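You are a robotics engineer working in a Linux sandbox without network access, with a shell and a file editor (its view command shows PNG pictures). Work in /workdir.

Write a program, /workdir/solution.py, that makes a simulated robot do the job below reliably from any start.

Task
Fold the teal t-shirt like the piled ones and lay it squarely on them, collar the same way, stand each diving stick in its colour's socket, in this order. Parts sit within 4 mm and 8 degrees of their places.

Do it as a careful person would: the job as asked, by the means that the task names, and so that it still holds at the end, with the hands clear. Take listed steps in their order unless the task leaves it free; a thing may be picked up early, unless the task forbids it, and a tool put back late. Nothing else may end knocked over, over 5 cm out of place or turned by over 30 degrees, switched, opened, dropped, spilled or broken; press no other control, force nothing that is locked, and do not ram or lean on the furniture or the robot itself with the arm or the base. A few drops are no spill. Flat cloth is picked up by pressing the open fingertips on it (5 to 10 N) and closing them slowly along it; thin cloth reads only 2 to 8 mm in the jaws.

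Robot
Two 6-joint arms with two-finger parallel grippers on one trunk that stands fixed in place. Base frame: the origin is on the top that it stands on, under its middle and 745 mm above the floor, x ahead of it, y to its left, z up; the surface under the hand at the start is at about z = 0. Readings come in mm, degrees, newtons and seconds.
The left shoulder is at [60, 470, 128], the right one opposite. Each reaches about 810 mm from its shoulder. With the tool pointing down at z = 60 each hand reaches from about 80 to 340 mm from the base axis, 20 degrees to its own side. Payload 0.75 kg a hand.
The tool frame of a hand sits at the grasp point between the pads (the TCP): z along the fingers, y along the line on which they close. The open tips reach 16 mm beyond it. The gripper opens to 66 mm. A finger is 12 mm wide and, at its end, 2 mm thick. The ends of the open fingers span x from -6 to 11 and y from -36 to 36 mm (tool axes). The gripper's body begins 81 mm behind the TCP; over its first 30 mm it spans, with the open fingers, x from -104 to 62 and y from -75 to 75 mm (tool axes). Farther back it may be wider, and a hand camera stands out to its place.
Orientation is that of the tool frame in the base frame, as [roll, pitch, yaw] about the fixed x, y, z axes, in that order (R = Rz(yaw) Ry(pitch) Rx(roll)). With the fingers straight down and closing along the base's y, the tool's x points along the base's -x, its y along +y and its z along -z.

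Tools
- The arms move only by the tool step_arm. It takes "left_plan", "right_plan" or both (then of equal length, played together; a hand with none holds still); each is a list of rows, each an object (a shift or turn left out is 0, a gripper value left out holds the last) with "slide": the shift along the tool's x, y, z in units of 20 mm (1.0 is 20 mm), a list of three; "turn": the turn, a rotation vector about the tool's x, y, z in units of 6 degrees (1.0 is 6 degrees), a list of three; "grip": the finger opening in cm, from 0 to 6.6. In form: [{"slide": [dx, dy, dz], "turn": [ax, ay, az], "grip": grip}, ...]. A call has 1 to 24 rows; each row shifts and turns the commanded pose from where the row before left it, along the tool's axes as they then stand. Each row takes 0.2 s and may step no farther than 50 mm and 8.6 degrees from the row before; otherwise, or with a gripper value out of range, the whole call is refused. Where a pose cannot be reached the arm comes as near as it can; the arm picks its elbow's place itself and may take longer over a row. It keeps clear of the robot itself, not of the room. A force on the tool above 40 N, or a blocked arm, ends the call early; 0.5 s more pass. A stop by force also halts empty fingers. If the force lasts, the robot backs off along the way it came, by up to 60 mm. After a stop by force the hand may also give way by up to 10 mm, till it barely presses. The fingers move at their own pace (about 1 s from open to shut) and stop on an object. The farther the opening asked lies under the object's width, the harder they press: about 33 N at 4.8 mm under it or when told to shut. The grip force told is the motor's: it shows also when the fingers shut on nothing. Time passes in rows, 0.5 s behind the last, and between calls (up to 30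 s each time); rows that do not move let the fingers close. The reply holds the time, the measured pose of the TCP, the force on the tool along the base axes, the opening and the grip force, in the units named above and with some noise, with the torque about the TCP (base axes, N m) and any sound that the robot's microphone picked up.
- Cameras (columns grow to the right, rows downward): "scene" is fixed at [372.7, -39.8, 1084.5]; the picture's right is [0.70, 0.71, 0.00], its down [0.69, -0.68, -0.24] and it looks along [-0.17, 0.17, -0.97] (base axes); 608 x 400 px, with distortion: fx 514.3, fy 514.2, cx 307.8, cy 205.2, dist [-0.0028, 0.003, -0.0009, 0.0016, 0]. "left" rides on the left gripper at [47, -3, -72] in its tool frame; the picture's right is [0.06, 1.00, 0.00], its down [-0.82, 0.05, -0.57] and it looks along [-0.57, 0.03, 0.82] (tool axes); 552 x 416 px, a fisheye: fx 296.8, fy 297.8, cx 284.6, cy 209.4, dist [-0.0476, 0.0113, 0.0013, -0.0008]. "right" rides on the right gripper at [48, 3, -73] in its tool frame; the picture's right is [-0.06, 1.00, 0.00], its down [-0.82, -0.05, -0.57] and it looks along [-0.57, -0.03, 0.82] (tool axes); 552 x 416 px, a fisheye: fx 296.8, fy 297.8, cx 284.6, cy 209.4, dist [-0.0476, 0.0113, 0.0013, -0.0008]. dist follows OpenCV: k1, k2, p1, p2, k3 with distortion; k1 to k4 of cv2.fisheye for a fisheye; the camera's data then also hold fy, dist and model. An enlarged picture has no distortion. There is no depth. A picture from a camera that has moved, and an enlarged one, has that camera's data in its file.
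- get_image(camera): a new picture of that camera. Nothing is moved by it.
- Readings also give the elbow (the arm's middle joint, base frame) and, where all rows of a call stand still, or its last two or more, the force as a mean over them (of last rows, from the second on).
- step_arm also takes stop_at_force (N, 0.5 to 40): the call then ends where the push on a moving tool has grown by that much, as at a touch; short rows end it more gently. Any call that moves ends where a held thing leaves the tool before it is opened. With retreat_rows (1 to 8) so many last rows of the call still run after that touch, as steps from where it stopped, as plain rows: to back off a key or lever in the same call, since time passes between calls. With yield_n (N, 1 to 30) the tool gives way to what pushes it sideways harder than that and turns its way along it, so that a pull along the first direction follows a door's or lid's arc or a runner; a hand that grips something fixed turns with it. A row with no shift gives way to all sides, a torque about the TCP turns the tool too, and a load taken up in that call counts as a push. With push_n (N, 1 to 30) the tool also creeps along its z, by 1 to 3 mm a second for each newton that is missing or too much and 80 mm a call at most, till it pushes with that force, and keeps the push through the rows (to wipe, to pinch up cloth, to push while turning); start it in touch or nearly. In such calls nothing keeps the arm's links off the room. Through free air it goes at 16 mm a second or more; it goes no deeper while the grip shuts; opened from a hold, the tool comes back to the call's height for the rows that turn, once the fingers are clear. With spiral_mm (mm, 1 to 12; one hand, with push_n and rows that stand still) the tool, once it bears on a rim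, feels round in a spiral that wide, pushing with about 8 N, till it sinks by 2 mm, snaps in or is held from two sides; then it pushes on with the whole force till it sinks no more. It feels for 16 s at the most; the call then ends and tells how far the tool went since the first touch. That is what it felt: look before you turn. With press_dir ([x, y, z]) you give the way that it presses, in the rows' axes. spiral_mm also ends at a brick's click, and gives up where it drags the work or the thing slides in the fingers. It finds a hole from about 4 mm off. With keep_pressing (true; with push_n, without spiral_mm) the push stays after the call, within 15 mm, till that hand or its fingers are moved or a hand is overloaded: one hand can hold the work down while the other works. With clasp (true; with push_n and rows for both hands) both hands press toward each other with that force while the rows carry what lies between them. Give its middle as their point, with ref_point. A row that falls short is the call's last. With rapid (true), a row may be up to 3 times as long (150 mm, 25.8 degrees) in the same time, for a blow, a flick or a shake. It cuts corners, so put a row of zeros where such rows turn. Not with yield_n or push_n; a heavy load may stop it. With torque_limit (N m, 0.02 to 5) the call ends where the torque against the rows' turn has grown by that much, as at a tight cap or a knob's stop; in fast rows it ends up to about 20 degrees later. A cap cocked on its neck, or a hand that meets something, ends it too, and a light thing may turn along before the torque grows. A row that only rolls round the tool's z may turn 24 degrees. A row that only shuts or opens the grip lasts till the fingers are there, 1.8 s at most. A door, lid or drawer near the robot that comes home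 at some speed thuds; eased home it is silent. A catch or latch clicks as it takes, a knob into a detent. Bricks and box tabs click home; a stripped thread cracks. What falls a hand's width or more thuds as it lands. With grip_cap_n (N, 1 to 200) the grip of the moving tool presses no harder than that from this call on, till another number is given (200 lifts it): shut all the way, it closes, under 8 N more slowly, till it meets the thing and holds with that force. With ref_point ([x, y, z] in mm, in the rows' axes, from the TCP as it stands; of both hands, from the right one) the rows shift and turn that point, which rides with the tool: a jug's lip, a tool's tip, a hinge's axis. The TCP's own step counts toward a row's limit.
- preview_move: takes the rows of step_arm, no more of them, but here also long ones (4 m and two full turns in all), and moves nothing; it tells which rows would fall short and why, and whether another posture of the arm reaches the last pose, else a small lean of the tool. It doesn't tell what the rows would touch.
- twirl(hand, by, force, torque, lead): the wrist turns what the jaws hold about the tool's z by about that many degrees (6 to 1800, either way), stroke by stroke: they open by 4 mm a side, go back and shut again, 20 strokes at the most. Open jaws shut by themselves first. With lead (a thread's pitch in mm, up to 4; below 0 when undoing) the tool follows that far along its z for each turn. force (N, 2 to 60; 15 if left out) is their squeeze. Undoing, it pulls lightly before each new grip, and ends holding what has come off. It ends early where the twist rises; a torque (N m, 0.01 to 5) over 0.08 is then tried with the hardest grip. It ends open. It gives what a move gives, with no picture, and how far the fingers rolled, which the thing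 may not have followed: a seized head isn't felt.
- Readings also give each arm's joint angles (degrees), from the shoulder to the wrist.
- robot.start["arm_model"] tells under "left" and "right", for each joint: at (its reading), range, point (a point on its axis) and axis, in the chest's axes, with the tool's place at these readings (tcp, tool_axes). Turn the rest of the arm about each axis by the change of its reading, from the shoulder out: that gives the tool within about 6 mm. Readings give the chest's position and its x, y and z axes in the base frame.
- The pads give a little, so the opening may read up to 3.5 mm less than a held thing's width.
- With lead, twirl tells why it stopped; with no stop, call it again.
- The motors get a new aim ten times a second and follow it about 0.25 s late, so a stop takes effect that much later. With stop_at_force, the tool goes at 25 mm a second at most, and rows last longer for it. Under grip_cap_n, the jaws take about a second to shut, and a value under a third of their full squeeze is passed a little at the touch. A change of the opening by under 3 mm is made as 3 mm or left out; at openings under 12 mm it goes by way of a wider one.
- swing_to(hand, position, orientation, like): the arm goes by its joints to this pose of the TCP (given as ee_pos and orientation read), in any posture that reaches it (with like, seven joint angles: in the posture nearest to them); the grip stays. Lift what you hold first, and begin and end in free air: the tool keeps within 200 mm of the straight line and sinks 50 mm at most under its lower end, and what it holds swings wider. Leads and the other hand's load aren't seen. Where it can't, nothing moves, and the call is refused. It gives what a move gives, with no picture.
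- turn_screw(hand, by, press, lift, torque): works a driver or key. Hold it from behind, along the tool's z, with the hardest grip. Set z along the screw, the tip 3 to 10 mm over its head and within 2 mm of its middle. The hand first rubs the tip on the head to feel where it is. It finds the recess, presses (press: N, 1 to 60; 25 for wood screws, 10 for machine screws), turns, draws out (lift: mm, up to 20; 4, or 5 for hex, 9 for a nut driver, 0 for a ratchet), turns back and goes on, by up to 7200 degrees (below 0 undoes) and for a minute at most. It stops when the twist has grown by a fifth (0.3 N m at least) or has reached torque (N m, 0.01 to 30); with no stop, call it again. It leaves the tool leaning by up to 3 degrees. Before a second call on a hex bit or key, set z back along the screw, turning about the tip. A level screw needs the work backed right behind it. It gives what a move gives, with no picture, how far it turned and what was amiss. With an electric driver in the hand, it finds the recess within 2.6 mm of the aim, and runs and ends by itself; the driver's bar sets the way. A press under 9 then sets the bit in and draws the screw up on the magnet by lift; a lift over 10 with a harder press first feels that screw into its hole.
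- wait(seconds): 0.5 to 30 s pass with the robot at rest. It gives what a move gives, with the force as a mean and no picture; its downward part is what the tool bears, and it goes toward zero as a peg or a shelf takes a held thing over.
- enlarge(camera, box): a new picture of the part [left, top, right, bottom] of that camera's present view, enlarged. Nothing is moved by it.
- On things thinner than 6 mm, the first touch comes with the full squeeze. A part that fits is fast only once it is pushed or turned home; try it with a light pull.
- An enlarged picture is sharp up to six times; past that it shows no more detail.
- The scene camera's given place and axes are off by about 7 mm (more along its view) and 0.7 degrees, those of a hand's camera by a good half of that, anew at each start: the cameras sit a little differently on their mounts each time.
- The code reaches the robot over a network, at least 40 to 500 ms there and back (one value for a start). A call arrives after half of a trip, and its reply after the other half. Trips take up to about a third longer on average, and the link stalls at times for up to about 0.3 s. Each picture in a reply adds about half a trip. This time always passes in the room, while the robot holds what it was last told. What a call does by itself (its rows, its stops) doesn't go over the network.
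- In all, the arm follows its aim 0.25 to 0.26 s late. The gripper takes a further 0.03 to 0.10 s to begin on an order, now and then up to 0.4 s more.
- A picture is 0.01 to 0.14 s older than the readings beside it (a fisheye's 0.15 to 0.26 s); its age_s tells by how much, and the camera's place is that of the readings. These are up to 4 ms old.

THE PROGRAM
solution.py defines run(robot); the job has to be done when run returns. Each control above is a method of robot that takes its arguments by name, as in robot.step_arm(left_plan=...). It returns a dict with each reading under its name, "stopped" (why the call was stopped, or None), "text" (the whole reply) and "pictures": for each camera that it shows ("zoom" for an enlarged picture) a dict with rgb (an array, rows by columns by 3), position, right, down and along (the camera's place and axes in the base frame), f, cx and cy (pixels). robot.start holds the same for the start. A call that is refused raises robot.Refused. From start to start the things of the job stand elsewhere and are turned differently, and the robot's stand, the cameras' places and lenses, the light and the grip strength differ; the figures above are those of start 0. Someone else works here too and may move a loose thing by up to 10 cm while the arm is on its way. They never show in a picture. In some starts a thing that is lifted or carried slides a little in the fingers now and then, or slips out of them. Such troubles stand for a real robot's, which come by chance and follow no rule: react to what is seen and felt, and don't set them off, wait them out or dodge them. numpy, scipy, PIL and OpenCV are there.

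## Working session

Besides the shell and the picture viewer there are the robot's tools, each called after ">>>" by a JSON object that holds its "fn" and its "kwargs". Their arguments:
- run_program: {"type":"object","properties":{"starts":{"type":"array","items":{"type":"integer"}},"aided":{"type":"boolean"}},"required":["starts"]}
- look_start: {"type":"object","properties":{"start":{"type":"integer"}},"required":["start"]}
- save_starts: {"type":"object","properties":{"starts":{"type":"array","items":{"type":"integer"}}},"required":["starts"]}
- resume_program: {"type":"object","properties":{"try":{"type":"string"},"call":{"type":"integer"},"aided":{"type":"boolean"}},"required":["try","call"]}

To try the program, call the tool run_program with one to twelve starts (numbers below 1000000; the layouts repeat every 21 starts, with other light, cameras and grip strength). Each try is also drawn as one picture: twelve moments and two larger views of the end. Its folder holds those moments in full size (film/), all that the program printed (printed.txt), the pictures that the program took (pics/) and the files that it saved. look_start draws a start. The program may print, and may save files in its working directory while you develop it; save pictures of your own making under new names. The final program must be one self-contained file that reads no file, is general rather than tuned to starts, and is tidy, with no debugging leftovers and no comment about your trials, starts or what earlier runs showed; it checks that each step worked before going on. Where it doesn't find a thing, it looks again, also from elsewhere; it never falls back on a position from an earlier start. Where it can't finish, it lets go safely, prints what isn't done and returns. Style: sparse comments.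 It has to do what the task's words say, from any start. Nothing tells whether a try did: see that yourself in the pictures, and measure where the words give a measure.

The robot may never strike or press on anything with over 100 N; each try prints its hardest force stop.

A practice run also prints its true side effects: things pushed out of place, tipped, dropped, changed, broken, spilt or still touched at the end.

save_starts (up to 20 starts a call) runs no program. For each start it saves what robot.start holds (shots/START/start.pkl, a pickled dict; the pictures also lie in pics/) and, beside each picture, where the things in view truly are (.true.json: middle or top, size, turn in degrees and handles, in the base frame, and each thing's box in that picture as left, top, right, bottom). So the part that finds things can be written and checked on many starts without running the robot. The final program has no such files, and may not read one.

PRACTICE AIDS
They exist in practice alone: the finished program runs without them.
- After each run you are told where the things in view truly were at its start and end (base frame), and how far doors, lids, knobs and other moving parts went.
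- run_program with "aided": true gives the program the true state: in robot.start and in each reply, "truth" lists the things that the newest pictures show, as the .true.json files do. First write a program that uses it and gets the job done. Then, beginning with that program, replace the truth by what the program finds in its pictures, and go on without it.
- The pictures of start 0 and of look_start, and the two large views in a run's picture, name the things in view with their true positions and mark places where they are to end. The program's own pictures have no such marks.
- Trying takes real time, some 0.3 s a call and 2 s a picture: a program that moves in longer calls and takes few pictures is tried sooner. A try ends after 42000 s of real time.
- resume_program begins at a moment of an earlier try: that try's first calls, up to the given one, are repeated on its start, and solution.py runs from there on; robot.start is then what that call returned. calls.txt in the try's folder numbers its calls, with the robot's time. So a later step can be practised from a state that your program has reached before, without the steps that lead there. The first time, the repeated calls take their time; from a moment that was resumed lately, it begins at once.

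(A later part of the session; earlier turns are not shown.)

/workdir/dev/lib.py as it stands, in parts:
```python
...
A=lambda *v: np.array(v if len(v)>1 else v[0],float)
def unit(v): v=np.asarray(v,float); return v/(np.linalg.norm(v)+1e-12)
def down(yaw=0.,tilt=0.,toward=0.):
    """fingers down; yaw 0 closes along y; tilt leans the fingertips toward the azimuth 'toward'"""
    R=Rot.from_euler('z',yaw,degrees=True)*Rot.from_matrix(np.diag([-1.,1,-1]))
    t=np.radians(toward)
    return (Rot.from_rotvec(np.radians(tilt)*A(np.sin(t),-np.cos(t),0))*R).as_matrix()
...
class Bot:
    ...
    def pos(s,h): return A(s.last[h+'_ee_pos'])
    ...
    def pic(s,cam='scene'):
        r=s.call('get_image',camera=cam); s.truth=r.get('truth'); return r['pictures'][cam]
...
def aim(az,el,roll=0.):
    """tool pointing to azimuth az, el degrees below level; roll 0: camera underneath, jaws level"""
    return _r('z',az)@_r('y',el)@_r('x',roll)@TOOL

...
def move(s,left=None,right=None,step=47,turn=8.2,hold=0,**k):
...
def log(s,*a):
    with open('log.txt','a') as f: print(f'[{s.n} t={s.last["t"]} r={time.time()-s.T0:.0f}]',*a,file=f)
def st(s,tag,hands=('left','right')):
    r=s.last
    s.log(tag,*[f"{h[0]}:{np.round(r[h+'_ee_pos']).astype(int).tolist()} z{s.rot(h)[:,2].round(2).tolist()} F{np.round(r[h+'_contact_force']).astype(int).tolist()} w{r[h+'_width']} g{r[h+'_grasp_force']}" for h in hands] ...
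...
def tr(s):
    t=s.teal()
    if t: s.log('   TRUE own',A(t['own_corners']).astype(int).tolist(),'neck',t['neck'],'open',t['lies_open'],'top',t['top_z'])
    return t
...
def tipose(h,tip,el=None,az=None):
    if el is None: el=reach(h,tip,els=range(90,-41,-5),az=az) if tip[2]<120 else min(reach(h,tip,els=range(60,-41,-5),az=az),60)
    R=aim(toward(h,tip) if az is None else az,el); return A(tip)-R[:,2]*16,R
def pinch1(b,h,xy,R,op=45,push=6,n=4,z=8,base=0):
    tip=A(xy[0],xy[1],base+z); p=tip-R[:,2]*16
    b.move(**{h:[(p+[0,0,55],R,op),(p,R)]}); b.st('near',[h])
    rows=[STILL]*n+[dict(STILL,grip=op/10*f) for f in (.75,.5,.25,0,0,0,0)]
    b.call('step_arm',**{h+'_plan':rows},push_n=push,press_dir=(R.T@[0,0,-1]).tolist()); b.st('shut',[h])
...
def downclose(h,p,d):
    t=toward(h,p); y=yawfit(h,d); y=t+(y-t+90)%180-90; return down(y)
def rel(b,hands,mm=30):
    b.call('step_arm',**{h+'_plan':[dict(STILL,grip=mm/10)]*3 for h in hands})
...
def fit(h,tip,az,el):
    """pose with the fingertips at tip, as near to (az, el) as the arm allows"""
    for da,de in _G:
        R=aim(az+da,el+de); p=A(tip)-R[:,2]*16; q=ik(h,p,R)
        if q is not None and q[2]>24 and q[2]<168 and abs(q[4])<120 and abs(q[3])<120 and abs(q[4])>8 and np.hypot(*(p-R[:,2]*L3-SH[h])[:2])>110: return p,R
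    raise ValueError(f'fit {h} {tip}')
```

```bash
cd /workdir; cat dev/lib.py; echo ------; cat solution.py; echo ------; cat dev/fake.py
```

```text
import numpy as np, cv2, time, pickle
from scipy.spatial.transform import Rotation as Rot, Slerp
A=lambda *v: np.array(v if len(v)>1 else v[0],float)
def unit(v): v=np.asarray(v,float); return v/(np.linalg.norm(v)+1e-12)
def down(yaw=0.,tilt=0.,toward=0.):
    """fingers down; yaw 0 closes along y; tilt leans the fingertips toward the azimuth 'toward'"""
    R=Rot.from_euler('z',yaw,degrees=True)*Rot.from_matrix(np.diag([-1.,1,-1]))
    t=np.radians(toward)
    return (Rot.from_rotvec(np.radians(tilt)*A(np.sin(t),-np.cos(t),0))*R).as_matrix()
def frame(z,y):
    z=unit(z); y=unit(np.asarray(y,float)-z*np.dot(y,z)); return np.column_stack([np.cross(y,z),y,z])
def rays(pic,uv):
    uv=np.asarray(uv,float).reshape(-1,1,2)
    K=A([[pic['f'],0,pic['cx']],[0,pic.get('fy',pic['f']),pic['cy']],[0,0,1]])
    d=np.asarray(pic.get('dist',np.zeros(5)),float)
    n=(cv2.fisheye.undistortPoints(uv,K,d) if pic.get('model')=='fisheye' else cv2.undistortPoints(uv,K,d)).reshape(-1,2)
    return n[:,:1]*A(pic['right'])+n[:,1:]*A(pic['down'])+A(pic['along'])
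def onplane(pic,uv,z=0.):
    r=rays(pic,uv); o=A(pic['position']); return o+r*((z-o[2])/r[:,2])[:,None]
def project(pic,P):
    q=(np.asarray(P,float).reshape(-1,3)-A(pic['position']))@np.column_stack([pic['right'],pic['down'],pic['along']])
    d=np.asarray(pic.get('dist',np.zeros(5)),float)
    if pic.get('model')=='fisheye':
        r=np.hypot(q[:,0],q[:,1])+1e-9; t=np.arctan2(r,q[:,2]); t2=t*t
        n=q[:,:2]*(t*(1+t2*(d[0]+t2*(d[1]+t2*(d[2]+t2*d[3]))))/r)[:,None]
    else:
        x,y=q[:,0]/q[:,2],q[:,1]/q[:,2]; r2=x*x+y*y; k=1+r2*(d[0]+r2*(d[1]+r2*d[4]))
        n=np.column_stack([x*k+2*d[2]*x*y+d[3]*(r2+2*x*x),y*k+d[2]*(r2+2*y*y)+2*d[3]*x*y])
    return n*[pic['f'],pic.get('fy',pic['f'])]+[pic['cx'],pic['cy']]
def topview(pic,x0=-100,x1=650,y0=-800,y1=600,res=1.5,z=0):
    X,Y=np.meshgrid(np.arange(x0,x1,res),np.arange(y0,y1,res),indexing='ij')
    uv=project(pic,np.column_stack([X.ravel(),Y.ravel(),np.full(X.size,z)])).astype(np.float32)
    return cv2.remap(pic['rgb'],uv[:,0].reshape(X.shape),uv[:,1].reshape(X.shape),cv2.INTER_LINEAR)
class Bot:
    def __init__(s,robot):
        s.r=robot; s.last=robot.start; s.n=0; s.T0=time.time(); s.grip={}
    def pos(s,h): return A(s.last[h+'_ee_pos'])
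    def rot(s,h): return Rot.from_euler('xyz',s.last[h+'_orientation'],degrees=True).as_matrix()
    def show(s,tag,hands=('left','right')):
        r=s.last
        print(f"[{s.n}] {tag} t={r['t']}",*[f"{h[0]}:{r[h+'_ee_pos']} {r[h+'_orientation']} F{r[h+'_contact_force']} w{r[h+'_width']} g{r[h+'_grasp_force']}" for h in hands],r['stopped'] or '',flush=True)
    def call(s,name,**k):
        r=getattr(s.r,name)(**k); s.n+=1
        if 't' in r: s.last=r
        return r
    def pic(s,cam='scene'):
        r=s.call('get_image',camera=cam); s.truth=r.get('truth'); return r['pictures'][cam]
    def zoom(s,cam,box):
        r=s.call('enlarge',camera=cam,box=[int(b) for b in box]); s.truth=r.get('truth'); return r['pictures']['zoom']
    def teal(s):
        for t in s.truth or []:
            if t['name'].startswith('teal'): return t
    def rows(s,h,poses):
        p,R=s.pos(h),s.rot(h); out=[]
        for q,Q,g in poses:
            row={'slide':(R.T@(q-p)/20).tolist(),'turn':(Rot.from_matrix(R.T@Q).as_rotvec(degrees=True)/6).tolist()}
            if g is not None: row['grip']=g/10
            out.append(row); p,R=q,Q
        return out
    def play(s,tracks,**k):
        """tracks: hand -> list of (p,R,grip)"""
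        n=len(next(iter(tracks.values()))); rows={h:s.rows(h,t) for h,t in tracks.items()}
        for i in range(0,n,24):
            r=s.call('step_arm',**{h+'_plan':v[i:i+24] for h,v in rows.items()},**k)
            if r['stopped']: break
        return r
    def go(s,left=None,right=None,step=45,turn=8,**k):
        """each hand: list of waypoints (p,R,grip), equal counts"""
        W={h:(w if isinstance(w,list) else [w]) for h,w in (('left',left),('right',right)) if w is not None}
        cur={h:(s.pos(h),s.rot(h)) for h in W}; tr={h:[] for h in W}
        for i in range(len(next(iter(W.values())))):
            seg={}; n=1
            for h in W:
                w=tuple(W[h][i])+(None,None); p=cur[h][0] if w[0] is None else A(w[0]); R=cur[h][1] if w[1] is None else w[1]
                rv=Rot.from_matrix(cur[h][1].T@R).as_rotvec(); seg[h]=(p,R,w[2],rv)
                n=max(n,int(np.ceil(np.linalg.norm(p-cur[h][0])/step)),int(np.ceil(np.degrees(np.linalg.norm(rv))/turn)))
            for h,(p,R,g,rv) in seg.items():
                for j in range(1,n+1):
                    tr[h].append((cur[h][0]+(p-cur[h][0])*j/n,cur[h][1]@Rot.from_rotvec(rv*j/n).as_matrix(),g))
                cur[h]=(p,R)
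        return s.play(tr,**k)
    def jaw(s,h,mm,n=1,**k):
        return s.call('step_arm',**{h+'_plan':[{'grip':mm/10}]*n},**k)
def save(name,rgb): cv2.imwrite(name,np.ascontiguousarray(rgb[:,:,::-1]))

# ---- kinematics (right-arm convention; the left arm is its mirror) ----
L1,L2,L3,BEND=305.9,300.,199.7,11.3
LO=A(-173,-102,4,-173,-103,-173); HI=A(173,68,176,173,124,173)
SH={'left':A(60,470,128),'right':A(60,-470,128)}
MIR=np.diag([1.,-1,1])
def _r(ax,a): return Rot.from_euler(ax,a,degrees=True).as_matrix()
TOOL=A([[0,0,1],[0,1,0],[-1,0,0]])
def fk(h,q):
    B=_r('z',q[0]); a=np.radians(q[1]+BEND); e=B@A(np.sin(a),0,np.cos(a))*L1
    F=B@_r('y',q[1]+q[2]-90); R=F@_r('x',q[3])@_r('y',q[4])@_r('x',q[5])@TOOL
    w=e+F[:,0]*L2; p=w+R[:,2]*L3
    if h=='left': return SH[h]+MIR@p,MIR@R@MIR,SH[h]+MIR@e,SH[h]+MIR@w
    return SH[h]+p,R,SH[h]+e,SH[h]+w
def ik(h,p,R,near=None):
    p=A(p)-SH[h]
    if h=='left': p,R=MIR@p,MIR@R@MIR
    w=p-R[:,2]*L3; r=np.hypot(w[0],w[1]); d=np.linalg.norm(w)
    if d>L1+L2-4 or r<60: return None
    q1=np.degrees(np.arctan2(w[1],w[0]))
    up=np.arctan2(r,w[2])-np.arccos((L1*L1+d*d-L2*L2)/(2*L1*d))
    el=np.degrees(np.arctan2(w[2]-L1*np.cos(up),r-L1*np.sin(up)))
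    q2=np.degrees(up)-BEND; q3=90-q2-el
    M=(_r('z',q1)@_r('y',-el)).T@R@TOOL.T
    b=np.degrees(np.arccos(np.clip(M[0,0],-1,1))); best=None
    for s in (1,-1):
        q=A(q1,q2,q3,np.degrees(np.arctan2(s*M[1,0],-s*M[2,0])),s*b,np.degrees(np.arctan2(s*M[0,1],s*M[0,2])))
        if (q>=LO).all() and (q<=HI).all():
            c=np.abs(q-near).sum() if near is not None else abs(q[3])
            if best is None or c<best[0]: best=(c,q)
    return None if best is None else best[1]
def joints(b,h): return A(b.last[h+'_joint angles'])[[0,1,3,4,5,6]]
def aim(az,el,roll=0.):
    """tool pointing to azimuth az, el degrees below level; roll 0: camera underneath, jaws level"""
    return _r('z',az)@_r('y',el)@_r('x',roll)@TOOL

def ang(R,Q): return np.degrees(Rot.from_matrix(R.T@Q).magnitude())
def lerp(a,b,t):
    return a[0]+(b[0]-a[0])*t, a[1]@Rot.from_rotvec(Rot.from_matrix(a[1].T@b[1]).as_rotvec()*t).as_matrix()
def route(h,q,a,b,n=40):
    """dense poses from a to b: straight if the joints allow, else by the joints"""
    out=[]; c=q
    for i in range(1,n+1):
        P=lerp(a,b,i/n); s=ik(h,*P,near=c)
        if s is None and i<4: out.append(P); continue
        if s is None or np.abs(s-c).max()>25: break
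        out.append(P); c=s
    else: return out,c
    e=ik(h,*b,near=q)
    if e is None: raise ValueError(f'{h} cannot reach {b[0]} {b[1][:,2]}')
    return [fk(h,q+(e-q)*i/n)[:2] for i in range(1,n+1)],e
def move(s,left=None,right=None,step=47,turn=8.2,hold=0,**k):
    W={h:(w if isinstance(w,list) else [w]) for h,w in (('left',left),('right',right)) if w is not None}
    cur={h:(s.pos(h),s.rot(h)) for h in W}; q={h:joints(s,h) for h in W}; tr={h:[] for h in W}
    for i in range(len(next(iter(W.values())))):
        D={}; G={}; cost=np.zeros(40)
        for h in W:
            w=tuple(W[h][i])+(None,None); b=(cur[h][0] if w[0] is None else A(w[0]),cur[h][1] if w[1] is None else w[1])
            d,q[h]=route(h,q[h],cur[h],b); D[h]=[cur[h]]+d; G[h]=w[2]; cur[h]=b
            cost=np.maximum(cost,[max(np.linalg.norm(u[0]-v[0])/step,ang(u[1],v[1])/turn,1e-4) for u,v in zip(D[h],D[h][1:])])
        c=np.r_[0,np.cumsum(cost)]; n=int(np.ceil(c[-1]))
        for t in np.interp(np.arange(1,n+1)*c[-1]/n,c,np.arange(41)):
            j=min(int(t),39)
            for h in W: tr[h].append(lerp(D[h][j],D[h][j+1],t-j)+(G[h],))
    for h in W: tr[h]+=[tr[h][-1]]*hold
    return s.play(tr,**k)
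Bot.move=move
def log(s,*a):
    with open('log.txt','a') as f: print(f'[{s.n} t={s.last["t"]} r={time.time()-s.T0:.0f}]',*a,file=f)
def st(s,tag,hands=('left','right')):
    r=s.last
    s.log(tag,*[f"{h[0]}:{np.round(r[h+'_ee_pos']).astype(int).tolist()} z{s.rot(h)[:,2].round(2).tolist()} F{np.round(r[h+'_contact_force']).astype(int).tolist()} w{r[h+'_width']} g{r[h+'_grasp_force']}" for h in hands],(r['stopped'] or '')[:90])
Bot.log=log; Bot.st=st
def tr(s):
    t=s.teal()
    if t: s.log('   TRUE own',A(t['own_corners']).astype(int).tolist(),'neck',t['neck'],'open',t['lies_open'],'top',t['top_z'])
    return t
Bot.tr=tr
STILL={'slide':[0,0,0.001]}
def pinch(b,tg,op=50,z=22,push=6,n=5):
    """tg: hand -> (xy,R)"""
    b.move(**{h:[(A(g[0],g[1],z+70),R,op),(A(g[0],g[1],z),R)] for h,(g,R) in tg.items()}); b.st('near',tg)
    rows=[STILL]*n+[dict(STILL,grip=op/10*f) for f in (.8,.6,.4,.2,0,0,0,0)]
    b.call('step_arm',**{h+'_plan':rows for h in tg},push_n=push,press_dir=(b.rot(list(tg)[-1]).T@[0,0,-1]).tolist()); b.st('shut',tg)
def shut(b,h,mm=0,n=5): b.call('step_arm',**{h+'_plan':[dict(STILL,grip=mm/10)]*n})
def toward(h,p):
    d=A(p)-SH[h]; return np.degrees(np.arctan2(d[1],d[0]))
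def high(h,p,el=0,roll=0):
    for e in range(el,-60,-5):
        R=aim(toward(h,p),e,roll)
        if ik(h,p,R) is not None and ik(h,A(p)+[0,0,15],R) is not None: return (A(p),R)
    raise ValueError(f'high {h} {p}')
def reach(h,tip,els=(90,80,70,60,50,45,40,35,30),az=None):
    """steepest pose with the fingertips at tip, jaws level"""
    for e in els:
        R=aim(toward(h,tip) if az is None else az,e)
        p=A(tip)-R[:,2]*16
        if all(ik(h,p+d,R) is not None for d in (A(0,0,0),A(0,0,60),unit((p-SH[h])*[1,1,0])*12)): return e
    raise ValueError(f'reach {h} {tip}')
def tipose(h,tip,el=None,az=None):
    if el is None: el=reach(h,tip,els=range(90,-41,-5),az=az) if tip[2]<120 else min(reach(h,tip,els=range(60,-41,-5),az=az),60)
    R=aim(toward(h,tip) if az is None else az,el); return A(tip)-R[:,2]*16,R
def pinch1(b,h,xy,R,op=45,push=6,n=4,z=8,base=0):
    tip=A(xy[0],xy[1],base+z); p=tip-R[:,2]*16
    b.move(**{h:[(p+[0,0,55],R,op),(p,R)]}); b.st('near',[h])
    rows=[STILL]*n+[dict(STILL,grip=op/10*f) for f in (.75,.5,.25,0,0,0,0)]
    b.call('step_arm',**{h+'_plan':rows},push_n=push,press_dir=(R.T@[0,0,-1]).tolist()); b.st('shut',[h])
def yawfit(h,d):
    """tool-down frame that closes along direction d"""
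    y=np.degrees(np.arctan2(d[1],d[0]))-90; return y
def downclose(h,p,d):
    t=toward(h,p); y=yawfit(h,d); y=t+(y-t+90)%180-90; return down(y)
def rel(b,hands,mm=30):
    b.call('step_arm',**{h+'_plan':[dict(STILL,grip=mm/10)]*3 for h in hands})
_G=sorted([(a,e) for a in range(-90,91,5) for e in range(-100,61,5)],key=lambda g:(g[0]*.6)**2+g[1]**2)
def fit(h,tip,az,el):
    """pose with the fingertips at tip, as near to (az, el) as the arm allows"""
    for da,de in _G:
        R=aim(az+da,el+de); p=A(tip)-R[:,2]*16; q=ik(h,p,R)
        if q is not None and q[2]>24 and q[2]<168 and abs(q[4])<120 and abs(q[3])<120 and abs(q[4])>8 and np.hypot(*(p-R[:,2]*L3-SH[h])[:2])>110: return p,R
    raise ValueError(f'fit {h} {tip}')
------
import sys,os; sys.path.insert(0,'/workdir/dev')
from lib import *
TH=np.radians(10); U=A(np.cos(TH),np.sin(TH),0); V=A(-U[1],U[0],0); E0=A(125,-175,0); Z=A(0,0,1)
def lane(s,w,z): return E0+U*s-V*w+Z*z
def pose(h,tip): return fit(h,tip,-70,50) if h=='left' else fit(h,tip,50,70)
def drape(b,hold,s0,sg,z0=14):
    """hold: hand -> (w, l)"""
    L=max(l for w,l in hold.values())
    b.move(**{h:[pose(h,lane(s0+sg*90,w,l+45)),pose(h,lane(s0+sg*20,w,l+35))] for h,(w,l) in hold.items()},hold=3); b.st('spread'); b.pic(); b.tr()
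    fs=np.linspace(0,L,5)
    b.move(**{h:[pose(h,lane(s0+sg*min(f,l-5),w,max(l-f,z0))) for f in fs] for h,(w,l) in hold.items()},step=42); b.st('laid')
    rel(b,['left','right']); return survey(b)
def survey(b):
    b.move(left=[(b.pos('left')+[0,40,70],None,66),(A(300,330,300),down())],right=[(b.pos('right')+[0,0,120],None,66),(A(300,-330,330),aim(25,105))]); b.pic('right')
    b.move(right=(A(300,-640,300),aim(0,90))); b.pic(); return b.tr()
def grab2(b,ga,gb,db):
    pl=tipose('left',A(ga[0],ga[1],5)); Rr=downclose('right',gb,db)
    b.move(left=(pl[0]+Z*55,pl[1],45),right=(A(gb[0],gb[1],90),Rr,45)); b.pic('left'); b.pic('right')
    pinch1(b,'left',ga,pl[1]); pinch1(b,'right',gb,Rr)
    b.move(left=tipose('left',b.pos('left')+Z*120),right=(b.pos('right')+Z*120,None))
def run(robot):
    b=Bot(robot); k=int(os.getcwd().split('start')[-1]); flip=k in (7,13)
    t={t['name']:t for t in robot.start['truth']}['teal t-shirt']; c=A(t['centre']); n=unit((A(t['neck'])-c)*[1,1,0]); m=A(-n[1],n[0],0)
    g=A(t['neck'])+m*15+n*3; y=(np.degrees(np.arctan2(n[1],n[0]))+90)%180-90
    R=down(y if not flip else y-180*np.sign(y)); b.log('yaw',y)
    b.move(left=(A(330,250,250),down()),right=(A(g[0],g[1],130),R))
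    pinch1(b,'right',g,R,55)
    y1=-150 if not flip else -40
    b.move(right=[(A(g[0],g[1],200),R),(A(390,y1-410,500),aim(-15,10))],hold=2)
    b.move(right=[(A(390,y1-410,430),aim(-15,20)),(A(390,y1-80,90),aim(35,55)),(A(390,y1,30),aim(45,65))],step=40); b.st('laid')
    rel(b,['right'],45); t=survey(b)
    N=A(t['neck']); S=A(t['own_corners'][3]); S=S+unit((N-S)*[1,1,0])*18
    if flip:
        Sa=A(t['own_corners'][2]); Sa=Sa+unit((N-Sa)*[1,1,0])*18
        grab2(b,Sa,S,np.cross(N-S,Z))
        drape(b,{'left':(-60,330),'right':(370,330)},20,1)
        return
    grab2(b,N-[0,5,0],S,np.cross(N-S,Z))
    t=drape(b,{'left':(90,400),'right':(360,310)},20,1)
    hb,ha=A(t['own_corners'][:2]); e=unit((ha-hb)*[1,1,0]); up=np.cross(e,Z); up*=np.sign(up@(A(t['neck'])-ha))
    ga=ha-e*8+up*14; gb=hb+e*8+up*14
    grab2(b,ga,gb,up-e); d=np.linalg.norm((ga-gb)[:2])
    drape(b,{'left':(10,395),'right':(10+max(d,265),395)},420,-1)
------
import sys,os,pickle,runpy,json; sys.path.insert(0,'/workdir/dev')
from lib import *
class Fake:
    class Refused(Exception): pass
    def __init__(s,k,truths):
        s.start=pickle.load(open(f'/workdir/shots/{k%21}/start.pkl','rb')); s.c=dict(s.start); s.truths=truths
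        s.start['truth']=list({t['name']:t for c in('scene','left','right') for t in json.load(open(f'/workdir/shots/{k%21}/pics/000_{c}.true.json'))['things']}.values())
    def step_arm(s,**k):
        c=s.c=dict(s.c); c['stopped']=None
        for h in('left','right'):
            rows=k.get(h+'_plan')
            if not rows: continue
            assert len(rows)<=24
            p=A(c[h+'_ee_pos']); R=Rot.from_euler('xyz',c[h+'_orientation'],degrees=True).as_matrix(); q=A(c[h+'_joint angles'])[[0,1,3,4,5,6]]
            m=3 if k.get('rapid') else 1
            for r in rows:
                d=A(r.get('slide',[0,0,0]))*20; w=A(r.get('turn',[0,0,0]))*6
                assert np.linalg.norm(d)<=50*m and np.linalg.norm(w)<=8.6*m,(d,w)
                p=p+R@d; R=R@Rot.from_rotvec(w,degrees=True).as_matrix(); e=ik(h,p,R,q)
                if e is None: print('  no ik',h,p.round())
                else:
                    if np.abs(e-q).max()>40: print('  jump',h,q.round(),e.round())
                    q=e
                if 'grip' in r: c[h+'_width']=max(3,r['grip']*10)
            c[h+'_ee_pos']=p.tolist(); c[h+'_orientation']=Rot.from_matrix(R).as_euler('xyz',degrees=True).tolist(); c[h+'_joint angles']=np.insert(q,2,0).tolist(); n=len(rows)
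        c['t']=round(c['t']+.7+.2*n,1); return c
    def wait(s,seconds): return s.c
    def get_image(s,camera): return {'pictures':s.start['pictures'],'truth':s.truths(s) if s.truths else s.start['truth']}
    def enlarge(s,camera,box): return {'pictures':{'zoom':s.start['pictures'][camera]},'truth':s.start['truth']}
def hang(s):
    return [{"name":"teal t-shirt","own_corners":[[300,-400,0],[140,-200,0],[400,-260,0],[470,-370,0]],"neck":[395,-145,0],"lies_open":0,"top_z":0}]
    h=max(('left','right'),key=lambda h:s.c[h+'_ee_pos'][2]); p=A(s.c[h+'_ee_pos'])
    return [{'name':'teal t-shirt','own_corners':[(p+[30,0,-z]).tolist() for z in((455,430,210,270) if h=='right' else (250,480,480,0))],'neck':p.tolist(),'lies_open':0,'top_z':0}]
if __name__=='__main__':
    import warnings; warnings.simplefilter('ignore')
    for k in map(int,sys.argv[1:]):
        d=f'/tmp/fake_start{k}'; os.makedirs(d,exist_ok=True); os.chdir(d)
        f=Fake(k,hang)
        try: runpy.run_path('/workdir/solution.py')['run'](f); print(k,'ok',f.c['t'])
        except Exception as e:
            import traceback; print(k,'FAIL',[(x.lineno) for x in traceback.extract_tb(e.__traceback__)],repr(e))
```

```bash
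cd /workdir; ls runs runs/008_start15 runs/008_start15/pics; cat runs/008_start15/log.txt | head -60; cat dev/tv.py dev/tile.py
```

```text
runs:
002_start1
004_start15
005_start15
006_start15
006_start3
006_start4
007_start0
007_start11
007_start13
007_start15
007_start20
007_start4
007_start5
007_start7
007_start8
008_start0
008_start11
008_start13
008_start15
008_start20

runs/008_start15:
calls.txt
film
film.png
log.txt
pics
printed.txt
solution.py

runs/008_start15/pics:
000_left.json
000_left.png
000_right.json
000_right.png
000_scene.json
000_scene.png
008_left.json
008_left.png
010_left.json
010_left.png
012_left.json
012_left.png
017_scene.json
017_scene.png
021_scene.json
021_scene.png
025_right.json
025_right.png
027_scene.json
027_scene.png
[2 t=4.5 r=10] near r:[236, -235, 31] z[0.01, 0.01, -1.0] F[0, 2, 4] w55.1 g0.0 
[3 t=13.4 r=208] shut r:[235, -235, 14] z[0.01, 0.01, -1.0] F[-1, -2, 5] w3.2 g7.0 
[5 t=20.0 r=358] hang l:[330, 301, 330] z[0.0, -0.84, -0.54] F[-1, 0, 0] w66.1 g0.0 r:[362, -90, 656] z[0.62, 0.78, 0.07] F[-6, -8, -16] w3.2 g5.9 
[6 t=20.0 r=363]    TRUE own [[342, -25, 389], [421, -75, 224], [429, -101, 218], [383, -95, 642]] neck [368.0, -136.0, 435.0] open 0.13 top 672.0
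[8 t=22.2 r=408]    TRUE own [[344, -17, 390], [422, -68, 225], [430, -94, 218], [383, -95, 642]] neck [368.0, -133.0, 435.0] open 0.13 top 672.0
[11 t=26.5 r=484] airshut l:[435, -96, 232] z[0.31, -0.95, -0.08] F[-9, 11, 1] w0.0 g25.7 r:[361, -90, 657] z[0.62, 0.78, 0.07] F[-4, -5, -10] w3.2 g6.0 
[12 t=29.5 r=529] spread l:[421, 32, 504] z[0.54, -0.77, -0.34] F[3, -6, 10] w0.0 g26.2 r:[423, -412, 496] z[0.85, 0.4, -0.34] F[7, -2, 7] w3.2 g6.0 
[13 t=29.5 r=533]    TRUE own [[432, -336, 226], [481, -391, 55], [479, -421, 55], [435, -419, 483]] neck [397.0, -445.0, 276.0] open 0.13 top 515.0
[15 t=36.4 r=666] laid l:[310, 25, 42] z[0.34, -0.48, -0.8] F[7, -10, 4] w0.0 g25.7 r:[304, -407, 39] z[0.53, 0.25, -0.81] F[8, -1, 1] w3.2 g5.7 
[16 t=36.4 r=670]    TRUE own [[236, -323, 6], [366, -414, 11], [371, -438, 2], [335, -410, 25]] neck [252.0, -420.0, 43.0] open 0.21 top 60.0
[21 t=44.6 r=768]    TRUE own [[234, -320, 5], [368, -413, 10], [370, -437, 1], [349, -407, 31]] neck [256.0, -429.0, 51.0] open 0.23 top 65.0
import sys,json; sys.path.insert(0,'/workdir/dev')
from lib import *
def load(f):
    p=json.load(open(f[:-4]+'.json')); p['rgb']=cv2.imread(f)[:,:,::-1].copy(); return p
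if __name__=='__main__':
    x0,x1,y0,y1=map(int,sys.argv[2:6]); res=float(sys.argv[6]); ims=[]
    for f in sys.argv[7:]:
        im=topview(load(f),x0,x1,y0,y1,res).copy()
        for x in range(-(-x0//100)*100,x1,100):
            for y in range(-(-y0//100)*100,y1,100): cv2.drawMarker(im,(int((y-y0)/res),int((x-x0)/res)),(255,0,0),0,6)
        ims.append(im)
    save(sys.argv[1],np.hstack(ims))
import cv2,sys,numpy as np
out=sys.argv[1]; cols=int(sys.argv[2]); fs=sys.argv[3:]
import os
W=int(os.environ.get('W',608))
ims=[]
for f in fs:
    im=cv2.imread(f); im=cv2.resize(im,(W,int(im.shape[0]*W/im.shape[1])),interpolation=cv2.INTER_AREA if im.shape[1]>W else cv2.INTER_CUBIC)
    cv2.putText(im,os.path.basename(f)[:-4],(3,14),0,0.5,(0,0,255),1); ims.append(im)
H=max(i.shape[0] for i in ims); ims=[np.pad(i,((0,H-i.shape[0]),(0,0),(0,0))) for i in ims]
while len(ims)%cols: ims.append(np.zeros_like(ims[0]))
cv2.imwrite(out,np.vstack([np.hstack(ims[i:i+cols]) for i in range(0,len(ims),cols)]))
```

View /workdir/start0/pics/000_scene.png

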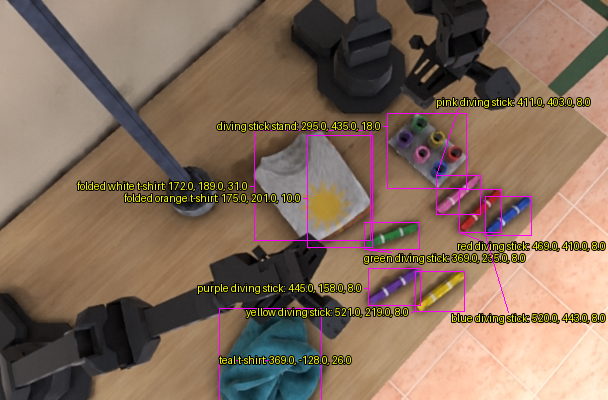

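View /workdir/dev/t.png

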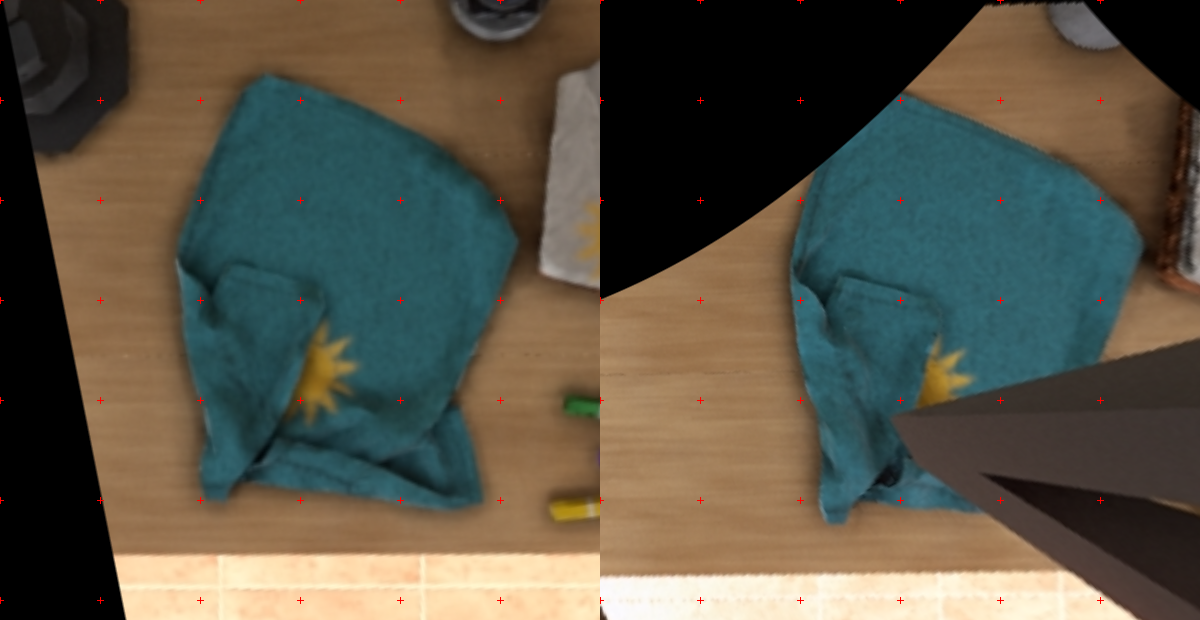

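```bash
cd /workdir; ls runs/007_start{15,13,7,5}/pics | grep png | tr '\n' ' '; cat runs/007_start15/solution.py; grep TRUE runs/007_start*/log.txt | cut -c1-200
```

```text
000_left.png 000_right.png 000_scene.png 010_left.png 012_left.png 015_left.png 019_scene.png 022_scene.png 023_left.png 024_right.png 000_left.png 000_right.png 000_scene.png 008_scene.png 015_right.png 017_scene.png 000_left.png 000_right.png 000_scene.png 008_scene.png 015_right.png 017_scene.png 000_left.png 000_right.png 000_scene.png 007_scene.png 014_right.png 016_scene.png import sys,os; sys.path.insert(0,'/workdir/dev')
from lib import *
def pinch(b,h,g,R,op=50,z=32):
    b.move(**{h:[(A(g[0],g[1],110),R,op),(A(g[0],g[1],z),R)]}); b.st('near',[h])
    b.call('step_arm',**{h+'_plan':[{}]*6},push_n=6); b.st('press',[h])
    b.call('step_arm',**{h+'_plan':[{'grip':op/10*f} for f in (.8,.6,.4,.2,0,0,0)]},push_n=6); b.st('shut',[h])
LOOK=(A(330,300,330),aim(-90,33))
def run(robot):
    b=Bot(robot); k=int(os.getcwd().split('start')[-1])
    V={11:1,8:1,13:2,0:3,20:3,5:4,15:4,4:5,7:5}[k]
    t={t['name']:t for t in robot.start['truth']}['teal t-shirt']; c=A(t['centre']); n=unit((A(t['neck'])-c)*[1,1,0]); m=A(-n[1],n[0],0)
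    oc=A(t['own_corners'])
    if V in (1,5): g=oc[3]+unit((oc[3]-c)*[1,1,0])*12; d=unit((oc[3]-c)*[1,1,0])
    else: g=A(t['neck'])+m*18+n*5; d=n
    R=down((np.degrees(np.arctan2(d[1],d[0]))+90)%180-90+(180 if V not in (1,5) else 0)*0)
    b.move(left=LOOK if V<4 else (A(300,480,300),down()),right=(A(g[0],g[1],130),R))
    pinch(b,'right',g,R,60,36)
    if V>=4:
        b.move(right=[(A(g[0],g[1],200),R),(A(380,-450,560 if V==4 else 680),aim(10,0))],hold=3); b.st('hang')
        b.pic(); b.tr()
        y0,y1=-620,-130
        b.move(right=[(A(380,y0,520 if V==4 else 640),aim(-20,0)),(A(380,y0+20,430),aim(-20,20)),(A(380,y1-80,90),aim(35,60)),(A(380,y1,35),aim(45,75))],step=35); b.st('laid')
        b.jaw('right',50)
        b.move(right=[(A(380,y1,150),aim(45,80),66),(A(300,-420,330),aim(10,80))]); b.pic('right')
        b.move(right=(A(200,-720,300),aim(-60,70))); b.pic(); b.tr()
        return
    H=A(360,-90,700 if V==1 else 620)
    b.move(right=[(A(g[0],g[1],200),R),(A(380,-200,480),aim(40,20)),(H,aim(50,0))],hold=6); b.st('hang')
    b.pic('left'); t=b.tr()
    oc=A(t['own_corners']); P=oc[2] if V==1 else oc[3] if V==2 else oc[np.argmin(oc[:2,2])]
    P=P+[0,0,12]; Rl=aim(-75,5 if P[2]>170 else 20); 
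    b.move(left=(P-Rl[:,2]*110,Rl,66)); b.pic('left'); t=b.tr()
    oc=A(t['own_corners']); P=oc[2] if V==1 else oc[3] if V==2 else oc[np.argmin(oc[:2,2])]
    P=P+[0,0,12]
    b.move(left=(P+Rl[:,2]*5,Rl),step=30); b.pic('left'); b.tr()
    b.jaw('left',0); b.st('leftshut')
    if V==3:
        b.jaw('right',66)
        b.move(right=(A(330,-330,330),aim(70,33)),left=(A(360,60,720),aim(-55,0)),hold=6); b.st('hang2')
        b.pic('right'); t=b.tr(); oc=A(t['own_corners'])
        i=np.argmin(oc[:2,2]); P=oc[i]+[0,0,12]; Rr=aim(70,0)
        b.move(right=(P-Rr[:,2]*110,Rr)); b.pic('right'); t=b.tr(); P=A(t['own_corners'][i])+[0,0,12]
        b.move(right=(P+Rr[:,2]*5,Rr),step=30); b.pic('right'); b.jaw('right',0); b.st('rightshut')
    span={1:480,2:300,3:280}[V]
    b.move(left=(A(380,span/2-60,560),aim(-50,10)),right=(A(380,-span/2-60,560),aim(30,10)),hold=4); b.st('spread')
    b.pic(); b.tr()
    for i in range(2):
        span+=35
        b.move(left=(A(380,span/2-60,560),aim(-50,10)),right=(A(380,-span/2-60,560),aim(30,10)),hold=2); b.st('spread')
    b.pic(); b.tr(); b.pic('left'); b.pic('right')
runs/007_start0/log.txt:[7 t=22.6 r=499]    TRUE own [[383, -78, 164], [335, -57, 184], [400, -11, 403], [431, -82, 338]] neck [400.0, -72.0, 592.0] open 0.09 top 617.0
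runs/007_start0/log.txt:[9 t=25.0 r=540]    TRUE own [[393, -98, 165], [346, -74, 183], [405, -18, 402], [436, -94, 340]] neck [400.0, -73.0, 593.0] open 0.1 top 617.0
runs/007_start0/log.txt:[11 t=27.0 r=570]    TRUE own [[394, -96, 165], [347, -74, 183], [406, -18, 402], [435, -94, 340]] neck [400.0, -73.0, 593.0] open 0.1 top 617.0
runs/007_start13/log.txt:[7 t=22.1 r=433]    TRUE own [[401, -106, 153], [364, -55, 181], [371, -7, 404], [430, -28, 341]] neck [384.0, -66.0, 593.0] open 0.11 top 618.0
runs/007_start13/log.txt:[9 t=24.6 r=480]    TRUE own [[407, -112, 154], [369, -60, 181], [373, -9, 403], [432, -30, 342]] neck [384.0, -66.0, 593.0] open 0.11 top 618.0
runs/007_start13/log.txt:[11 t=26.8 r=516]    TRUE own [[405, -124, 155], [370, -67, 181], [379, -15, 402], [436, -41, 342]] neck [385.0, -67.0, 593.0] open 0.11 top 619.0
runs/007_start13/log.txt:[14 t=31.9 r=601]    TRUE own [[433, 61, 276], [392, -89, 149], [347, -114, 370], [376, 75, 546]] neck [396.0, -180.0, 553.0] open 0.13 top 577.0
runs/007_start13/log.txt:[17 t=35.9 r=663]    TRUE own [[419, 76, 287], [348, -74, 171], [334, -115, 387], [368, 101, 544]] neck [389.0, -197.0, 554.0] open 0.14 top 572.0
runs/007_start15/log.txt:[6 t=14.4 r=327]    TRUE own [[401, -457, 114], [376, -415, 132], [450, -424, 350], [414, -517, 302]] neck [410.0, -455.0, 546.0] open 0.1 top 567.0
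runs/007_start15/log.txt:[13 t=28.2 r=541]    TRUE own [[404, -567, 9], [367, -519, 2], [392, -287, 1], [489, -365, 1]] neck [393.0, -142.0, 9.0] open 0.45 top 37.0
runs/007_start20/log.txt:[7 t=21.6 r=520]    TRUE own [[386, -99, 191], [343, -60, 215], [388, -44, 433], [408, -13, 385]] neck [370.0, -70.0, 625.0] open 0.11 top 651.0
runs/007_start20/log.txt:[9 t=23.7 r=565]    TRUE own [[388, -108, 192], [342, -70, 214], [379, -46, 432], [395, -11, 384]] neck [369.0, -70.0, 625.0] open 0.12 top 651.0
runs/007_start20/log.txt:[11 t=25.4 r=598]    TRUE own [[405, -135, 195], [362, -112, 221], [377, -51, 431], [393, -12, 384]] neck [369.0, -70.0, 625.0] open 0.13 top 652.0
runs/007_start4/log.txt:[6 t=13.2 r=366]    TRUE own [[337, -429, 431], [441, -380, 281], [469, -435, 288], [413, -440, 671]] neck [380.0, -493.0, 501.0] open 0.12 top 688.0
runs/007_start4/log.txt:[13 t=28.3 r=634]    TRUE own [[308, -342, 2], [492, -424, 2], [504, -482, 13], [399, -140, 16]] neck [365.0, -302.0, 20.0] open 0.3 top 52.0
runs/007_start5/log.txt:[6 t=18.0 r=466]    TRUE own [[378, -441, 126], [374, -394, 147], [464, -424, 374], [410, -502, 311]] neck [402.0, -449.0, 561.0] open 0.1 top 583.0
runs/007_start5/log.txt:[13 t=32.1 r=662]    TRUE own [[387, -555, 11], [398, -482, 11], [402, -252, 1], [480, -358, 11]] neck [400.0, -132.0, 9.0] open 0.43 top 37.0
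runs/007_start7/log.txt:[6 t=17.0 r=440]    TRUE own [[330, -423, 441], [451, -392, 279], [432, -445, 279], [402, -455, 689]] neck [366.0, -493.0, 492.0] open 0.11 top 700.0
runs/007_start7/log.txt:[13 t=31.4 r=660]    TRUE own [[366, -289, 2], [504, -492, 2], [478, -540, 8], [407, -138, 15]] neck [362.0, -339.0, 23.0] open 0.34 top 43.0
```

```bash
cd /workdir; python dev/tv.py dev/t.png 200 600 -680 -60 1.2 runs/007_start15/pics/015_right.png runs/007_start5/pics/015_right.png runs/007_start15/pics/017_scene.png 2>&1 | tail -3; ls runs/007_start15/pics runs/007_start5/pics
```

```text
runs/007_start15/pics:
000_left.json
000_left.png
000_right.json
000_right.png
000_scene.json
000_scene.png
008_scene.json
008_scene.png
015_right.json
015_right.png
017_scene.json
017_scene.png

runs/007_start5/pics:
000_left.json
000_left.png
000_right.json
000_right.png
000_scene.json
000_scene.png
008_scene.json
008_scene.png
015_right.json
015_right.png
017_scene.json
017_scene.png
```

View /workdir/dev/t.png

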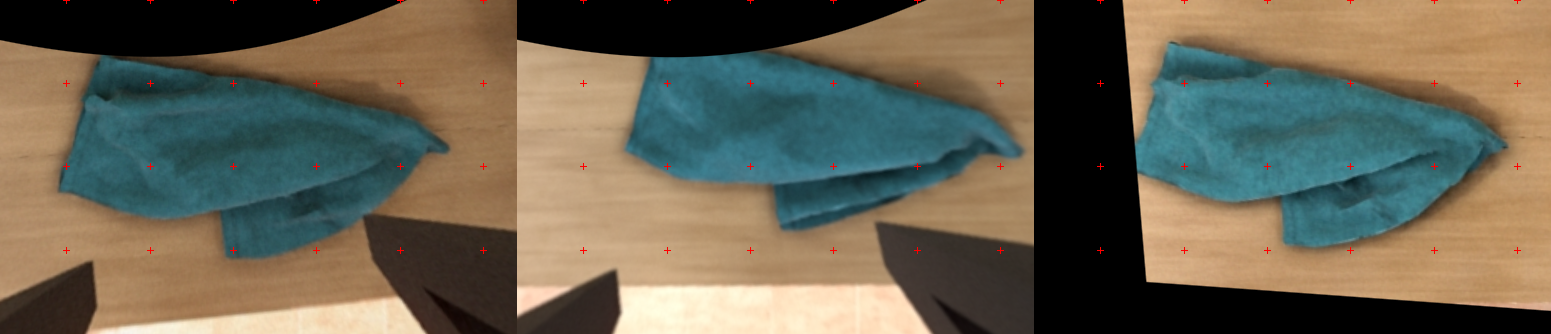

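```bash
cd /workdir; cat > solution.py <<'EOF'
import sys,os; sys.path.insert(0,'/workdir/dev')
from lib import *
TH=np.radians(8); U=A(np.cos(TH),np.sin(TH),0); V=A(-U[1],U[0],0); E0=A(120,-150,0); Z=A(0,0,1)
def lane(s,w,z): return E0+U*s-V*w+Z*z
def pose(h,tip): return fit(h,tip,-70,50) if h=='left' else fit(h,tip,50,70)
def drape(b,hold,s0,sg,z0=14,cap=999):
    """hold: hand -> (w, l)"""
    L=max(l for w,l in hold.values())
    b.move(**{h:[pose(h,lane(np.clip(s0+sg*90,100,300),w,l+45)),pose(h,lane(s0+sg*20,w,l+35))] for h,(w,l) in hold.items()},hold=3); b.st('spread'); b.pic(); b.tr()
    fs=np.linspace(0,L,5)
    b.move(**{h:[pose(h,lane(s0+sg*min(f,l-5,cap),w,max(l-f,z0))) for f in fs] for h,(w,l) in hold.items()},step=42); b.st('laid')
    rel(b,['left','right']); return survey(b)
def survey(b):
    b.move(left=[(b.pos('left')+[0,40,70],None,66),(A(300,330,300),down())],right=[(b.pos('right')+[0,0,120],None,66),(A(260,-330,330),aim(25,105))]); b.pic('right')
    b.move(right=(A(300,-640,300),aim(0,90))); b.pic(); return b.tr()
def grab2(b,ga,gb,db):
    pl=tipose('left',A(ga[0],ga[1],5)); Rr=downclose('right',gb,db)
    b.move(left=(pl[0]+Z*55,pl[1],45),right=(A(gb[0],gb[1],90),Rr,45)); b.pic('left'); b.pic('right')
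    pinch1(b,'left',ga,pl[1]); pinch1(b,'right',gb,Rr)
    b.move(left=tipose('left',b.pos('left')+Z*120),right=(b.pos('right')+Z*120,None))
def run(robot):
    b=Bot(robot); k=int(os.getcwd().split('start')[-1]); flip=k in (7,13)
    t={t['name']:t for t in robot.start['truth']}['teal t-shirt']; c=A(t['centre']); n=unit((A(t['neck'])-c)*[1,1,0]); m=A(-n[1],n[0],0)
    g=A(t['neck'])+m*15+n*3; y=(np.degrees(np.arctan2(n[1],n[0]))+90)%180-90
    R=down(y if not flip else y-180*np.sign(y)); b.log('yaw',y)
    b.move(left=(A(330,250,250),down()),right=(A(g[0],g[1],130),R))
    pinch1(b,'right',g,R,55)
    y1=-150 if not flip else -40
    b.move(right=[(A(g[0],g[1],200),R),(A(390,y1-410,500),aim(-15,10))],hold=2)
    b.move(right=[(A(390,y1-410,430),aim(-15,20)),(A(390,y1-80,90),aim(35,55)),(A(390,y1,30),aim(45,65))],step=40); b.st('laid')
    rel(b,['right'],45); t=survey(b)
    N=A(t['neck']); S=A(t['own_corners'][3]); S=S+unit((N-S)*[1,1,0])*5
    if flip:
        Sa=A(t['own_corners'][2]); Sa=Sa+unit((N-Sa)*[1,1,0])*5
        grab2(b,Sa,S,np.cross(N-S,Z))
        drape(b,{'left':(-60,330),'right':(370,330)},20,1)
        return
    grab2(b,N-[0,5,0],S,np.cross(N-S,Z))
    if k in (4,5): t=drape(b,{'left':(90,400),'right':(360,310)},380,-1,cap=330)
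    else: t=drape(b,{'left':(90,400),'right':(360,310)},20,1,cap=310)
    hb,ha=A(t['own_corners'][:2]); e=unit((ha-hb)*[1,1,0]); up=np.cross(e,Z); up*=np.sign(up@(A(t['neck'])-ha))
    ga=ha+up*3; gb=hb+up*3
    grab2(b,ga,gb,up-e); d=np.linalg.norm((ga-gb)[:2])
    drape(b,{'left':(10,385),'right':(10+max(d,255),385)},405,-1)
EOF
sed -i 's/\[400,-260,0\]/[400,-160,0]/' dev/fake.py; python dev/fake.py 15 14 7 13 4 5; grep TRUE runs/008_start*/log.txt | tail -12 | cut -c1-200
```

```text
15 ok 77.8
14 ok 77.6
7 ok 51.3
13 ok 53.0
4 FAIL [39, 39, 9, 5, 205] ValueError('fit left [ 419.70331902 -198.76392691  445.        ]')
5 FAIL [39, 39, 9, 5, 205] ValueError('fit left [ 419.70331902 -198.76392691  445.        ]')
runs/008_start15/log.txt:[6 t=20.0 r=363]    TRUE own [[342, -25, 389], [421, -75, 224], [429, -101, 218], [383, -95, 642]] neck [368.0, -136.0, 435.0] open 0.13 top 672.0
runs/008_start15/log.txt:[8 t=22.2 r=408]    TRUE own [[344, -17, 390], [422, -68, 225], [430, -94, 218], [383, -95, 642]] neck [368.0, -133.0, 435.0] open 0.13 top 672.0
runs/008_start15/log.txt:[13 t=29.5 r=533]    TRUE own [[432, -336, 226], [481, -391, 55], [479, -421, 55], [435, -419, 483]] neck [397.0, -445.0, 276.0] open 0.13 top 515.0
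runs/008_start15/log.txt:[16 t=36.4 r=670]    TRUE own [[236, -323, 6], [366, -414, 11], [371, -438, 2], [335, -410, 25]] neck [252.0, -420.0, 43.0] open 0.21 top 60.0
runs/008_start15/log.txt:[21 t=44.6 r=768]    TRUE own [[234, -320, 5], [368, -413, 10], [370, -437, 1], [349, -407, 31]] neck [256.0, -429.0, 51.0] open 0.23 top 65.0
runs/008_start20/log.txt:[6 t=20.8 r=439]    TRUE own [[393, -118, 183], [342, -92, 202], [393, -43, 422], [450, -90, 375]] neck [377.0, -72.0, 616.0] open 0.1 top 639.0
runs/008_start20/log.txt:[8 t=23.1 r=483]    TRUE own [[380, -105, 182], [327, -85, 204], [384, -36, 424], [441, -72, 372]] neck [376.0, -71.0, 616.0] open 0.11 top 639.0
runs/008_start20/log.txt:[15 t=36.3 r=721]    TRUE own [[370, 54, 661], [443, 72, 437], [347, 95, 210], [435, 65, 393]] neck [390.0, 26.0, 272.0] open 0.11 top 692.0
runs/008_start20/log.txt:[17 t=38.6 r=755]    TRUE own [[370, 54, 661], [442, 75, 436], [341, 94, 210], [434, 68, 393]] neck [389.0, 27.0, 272.0] open 0.11 top 693.0
runs/008_start20/log.txt:[22 t=45.2 r=854]    TRUE own [[423, 27, 478], [479, 36, 246], [418, 73, 30], [474, 23, 201]] neck [414.0, -11.0, 86.0] open 0.11 top 513.0
runs/008_start20/log.txt:[24 t=50.8 r=939]    TRUE own [[140, 37, 21], [391, 19, 42], [522, 63, -17], [427, 3, 40]] neck [531.0, -9.0, 3.0] open 0.31 top 54.0
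runs/008_start20/log.txt:[29 t=59.0 r=992]    TRUE own [[144, 44, 4], [391, 19, 43], [523, 63, -17], [427, 2, 40]] neck [531.0, -9.0, 3.0] open 0.31 top 50.0
```

```bash
cd /workdir; sed -i 's/E0=A(120,-150,0)/E0=A(120,-130,0)/; s/380,-1,cap=330/350,-1,cap=320/' solution.py; python dev/fake.py 15 14 7 13 4 5
```

```text
15 ok 77.8
14 ok 77.6
7 ok 51.3
13 ok 53.0
  jump left [ 59.  41.  33.  61.   8. -59.] [  58.   44.   32.  136.    7. -135.]
4 ok 78.2
  jump left [ 59.  41.  33.  61.   8. -59.] [  58.   44.   32.  136.    7. -135.]
5 ok 78.2
```

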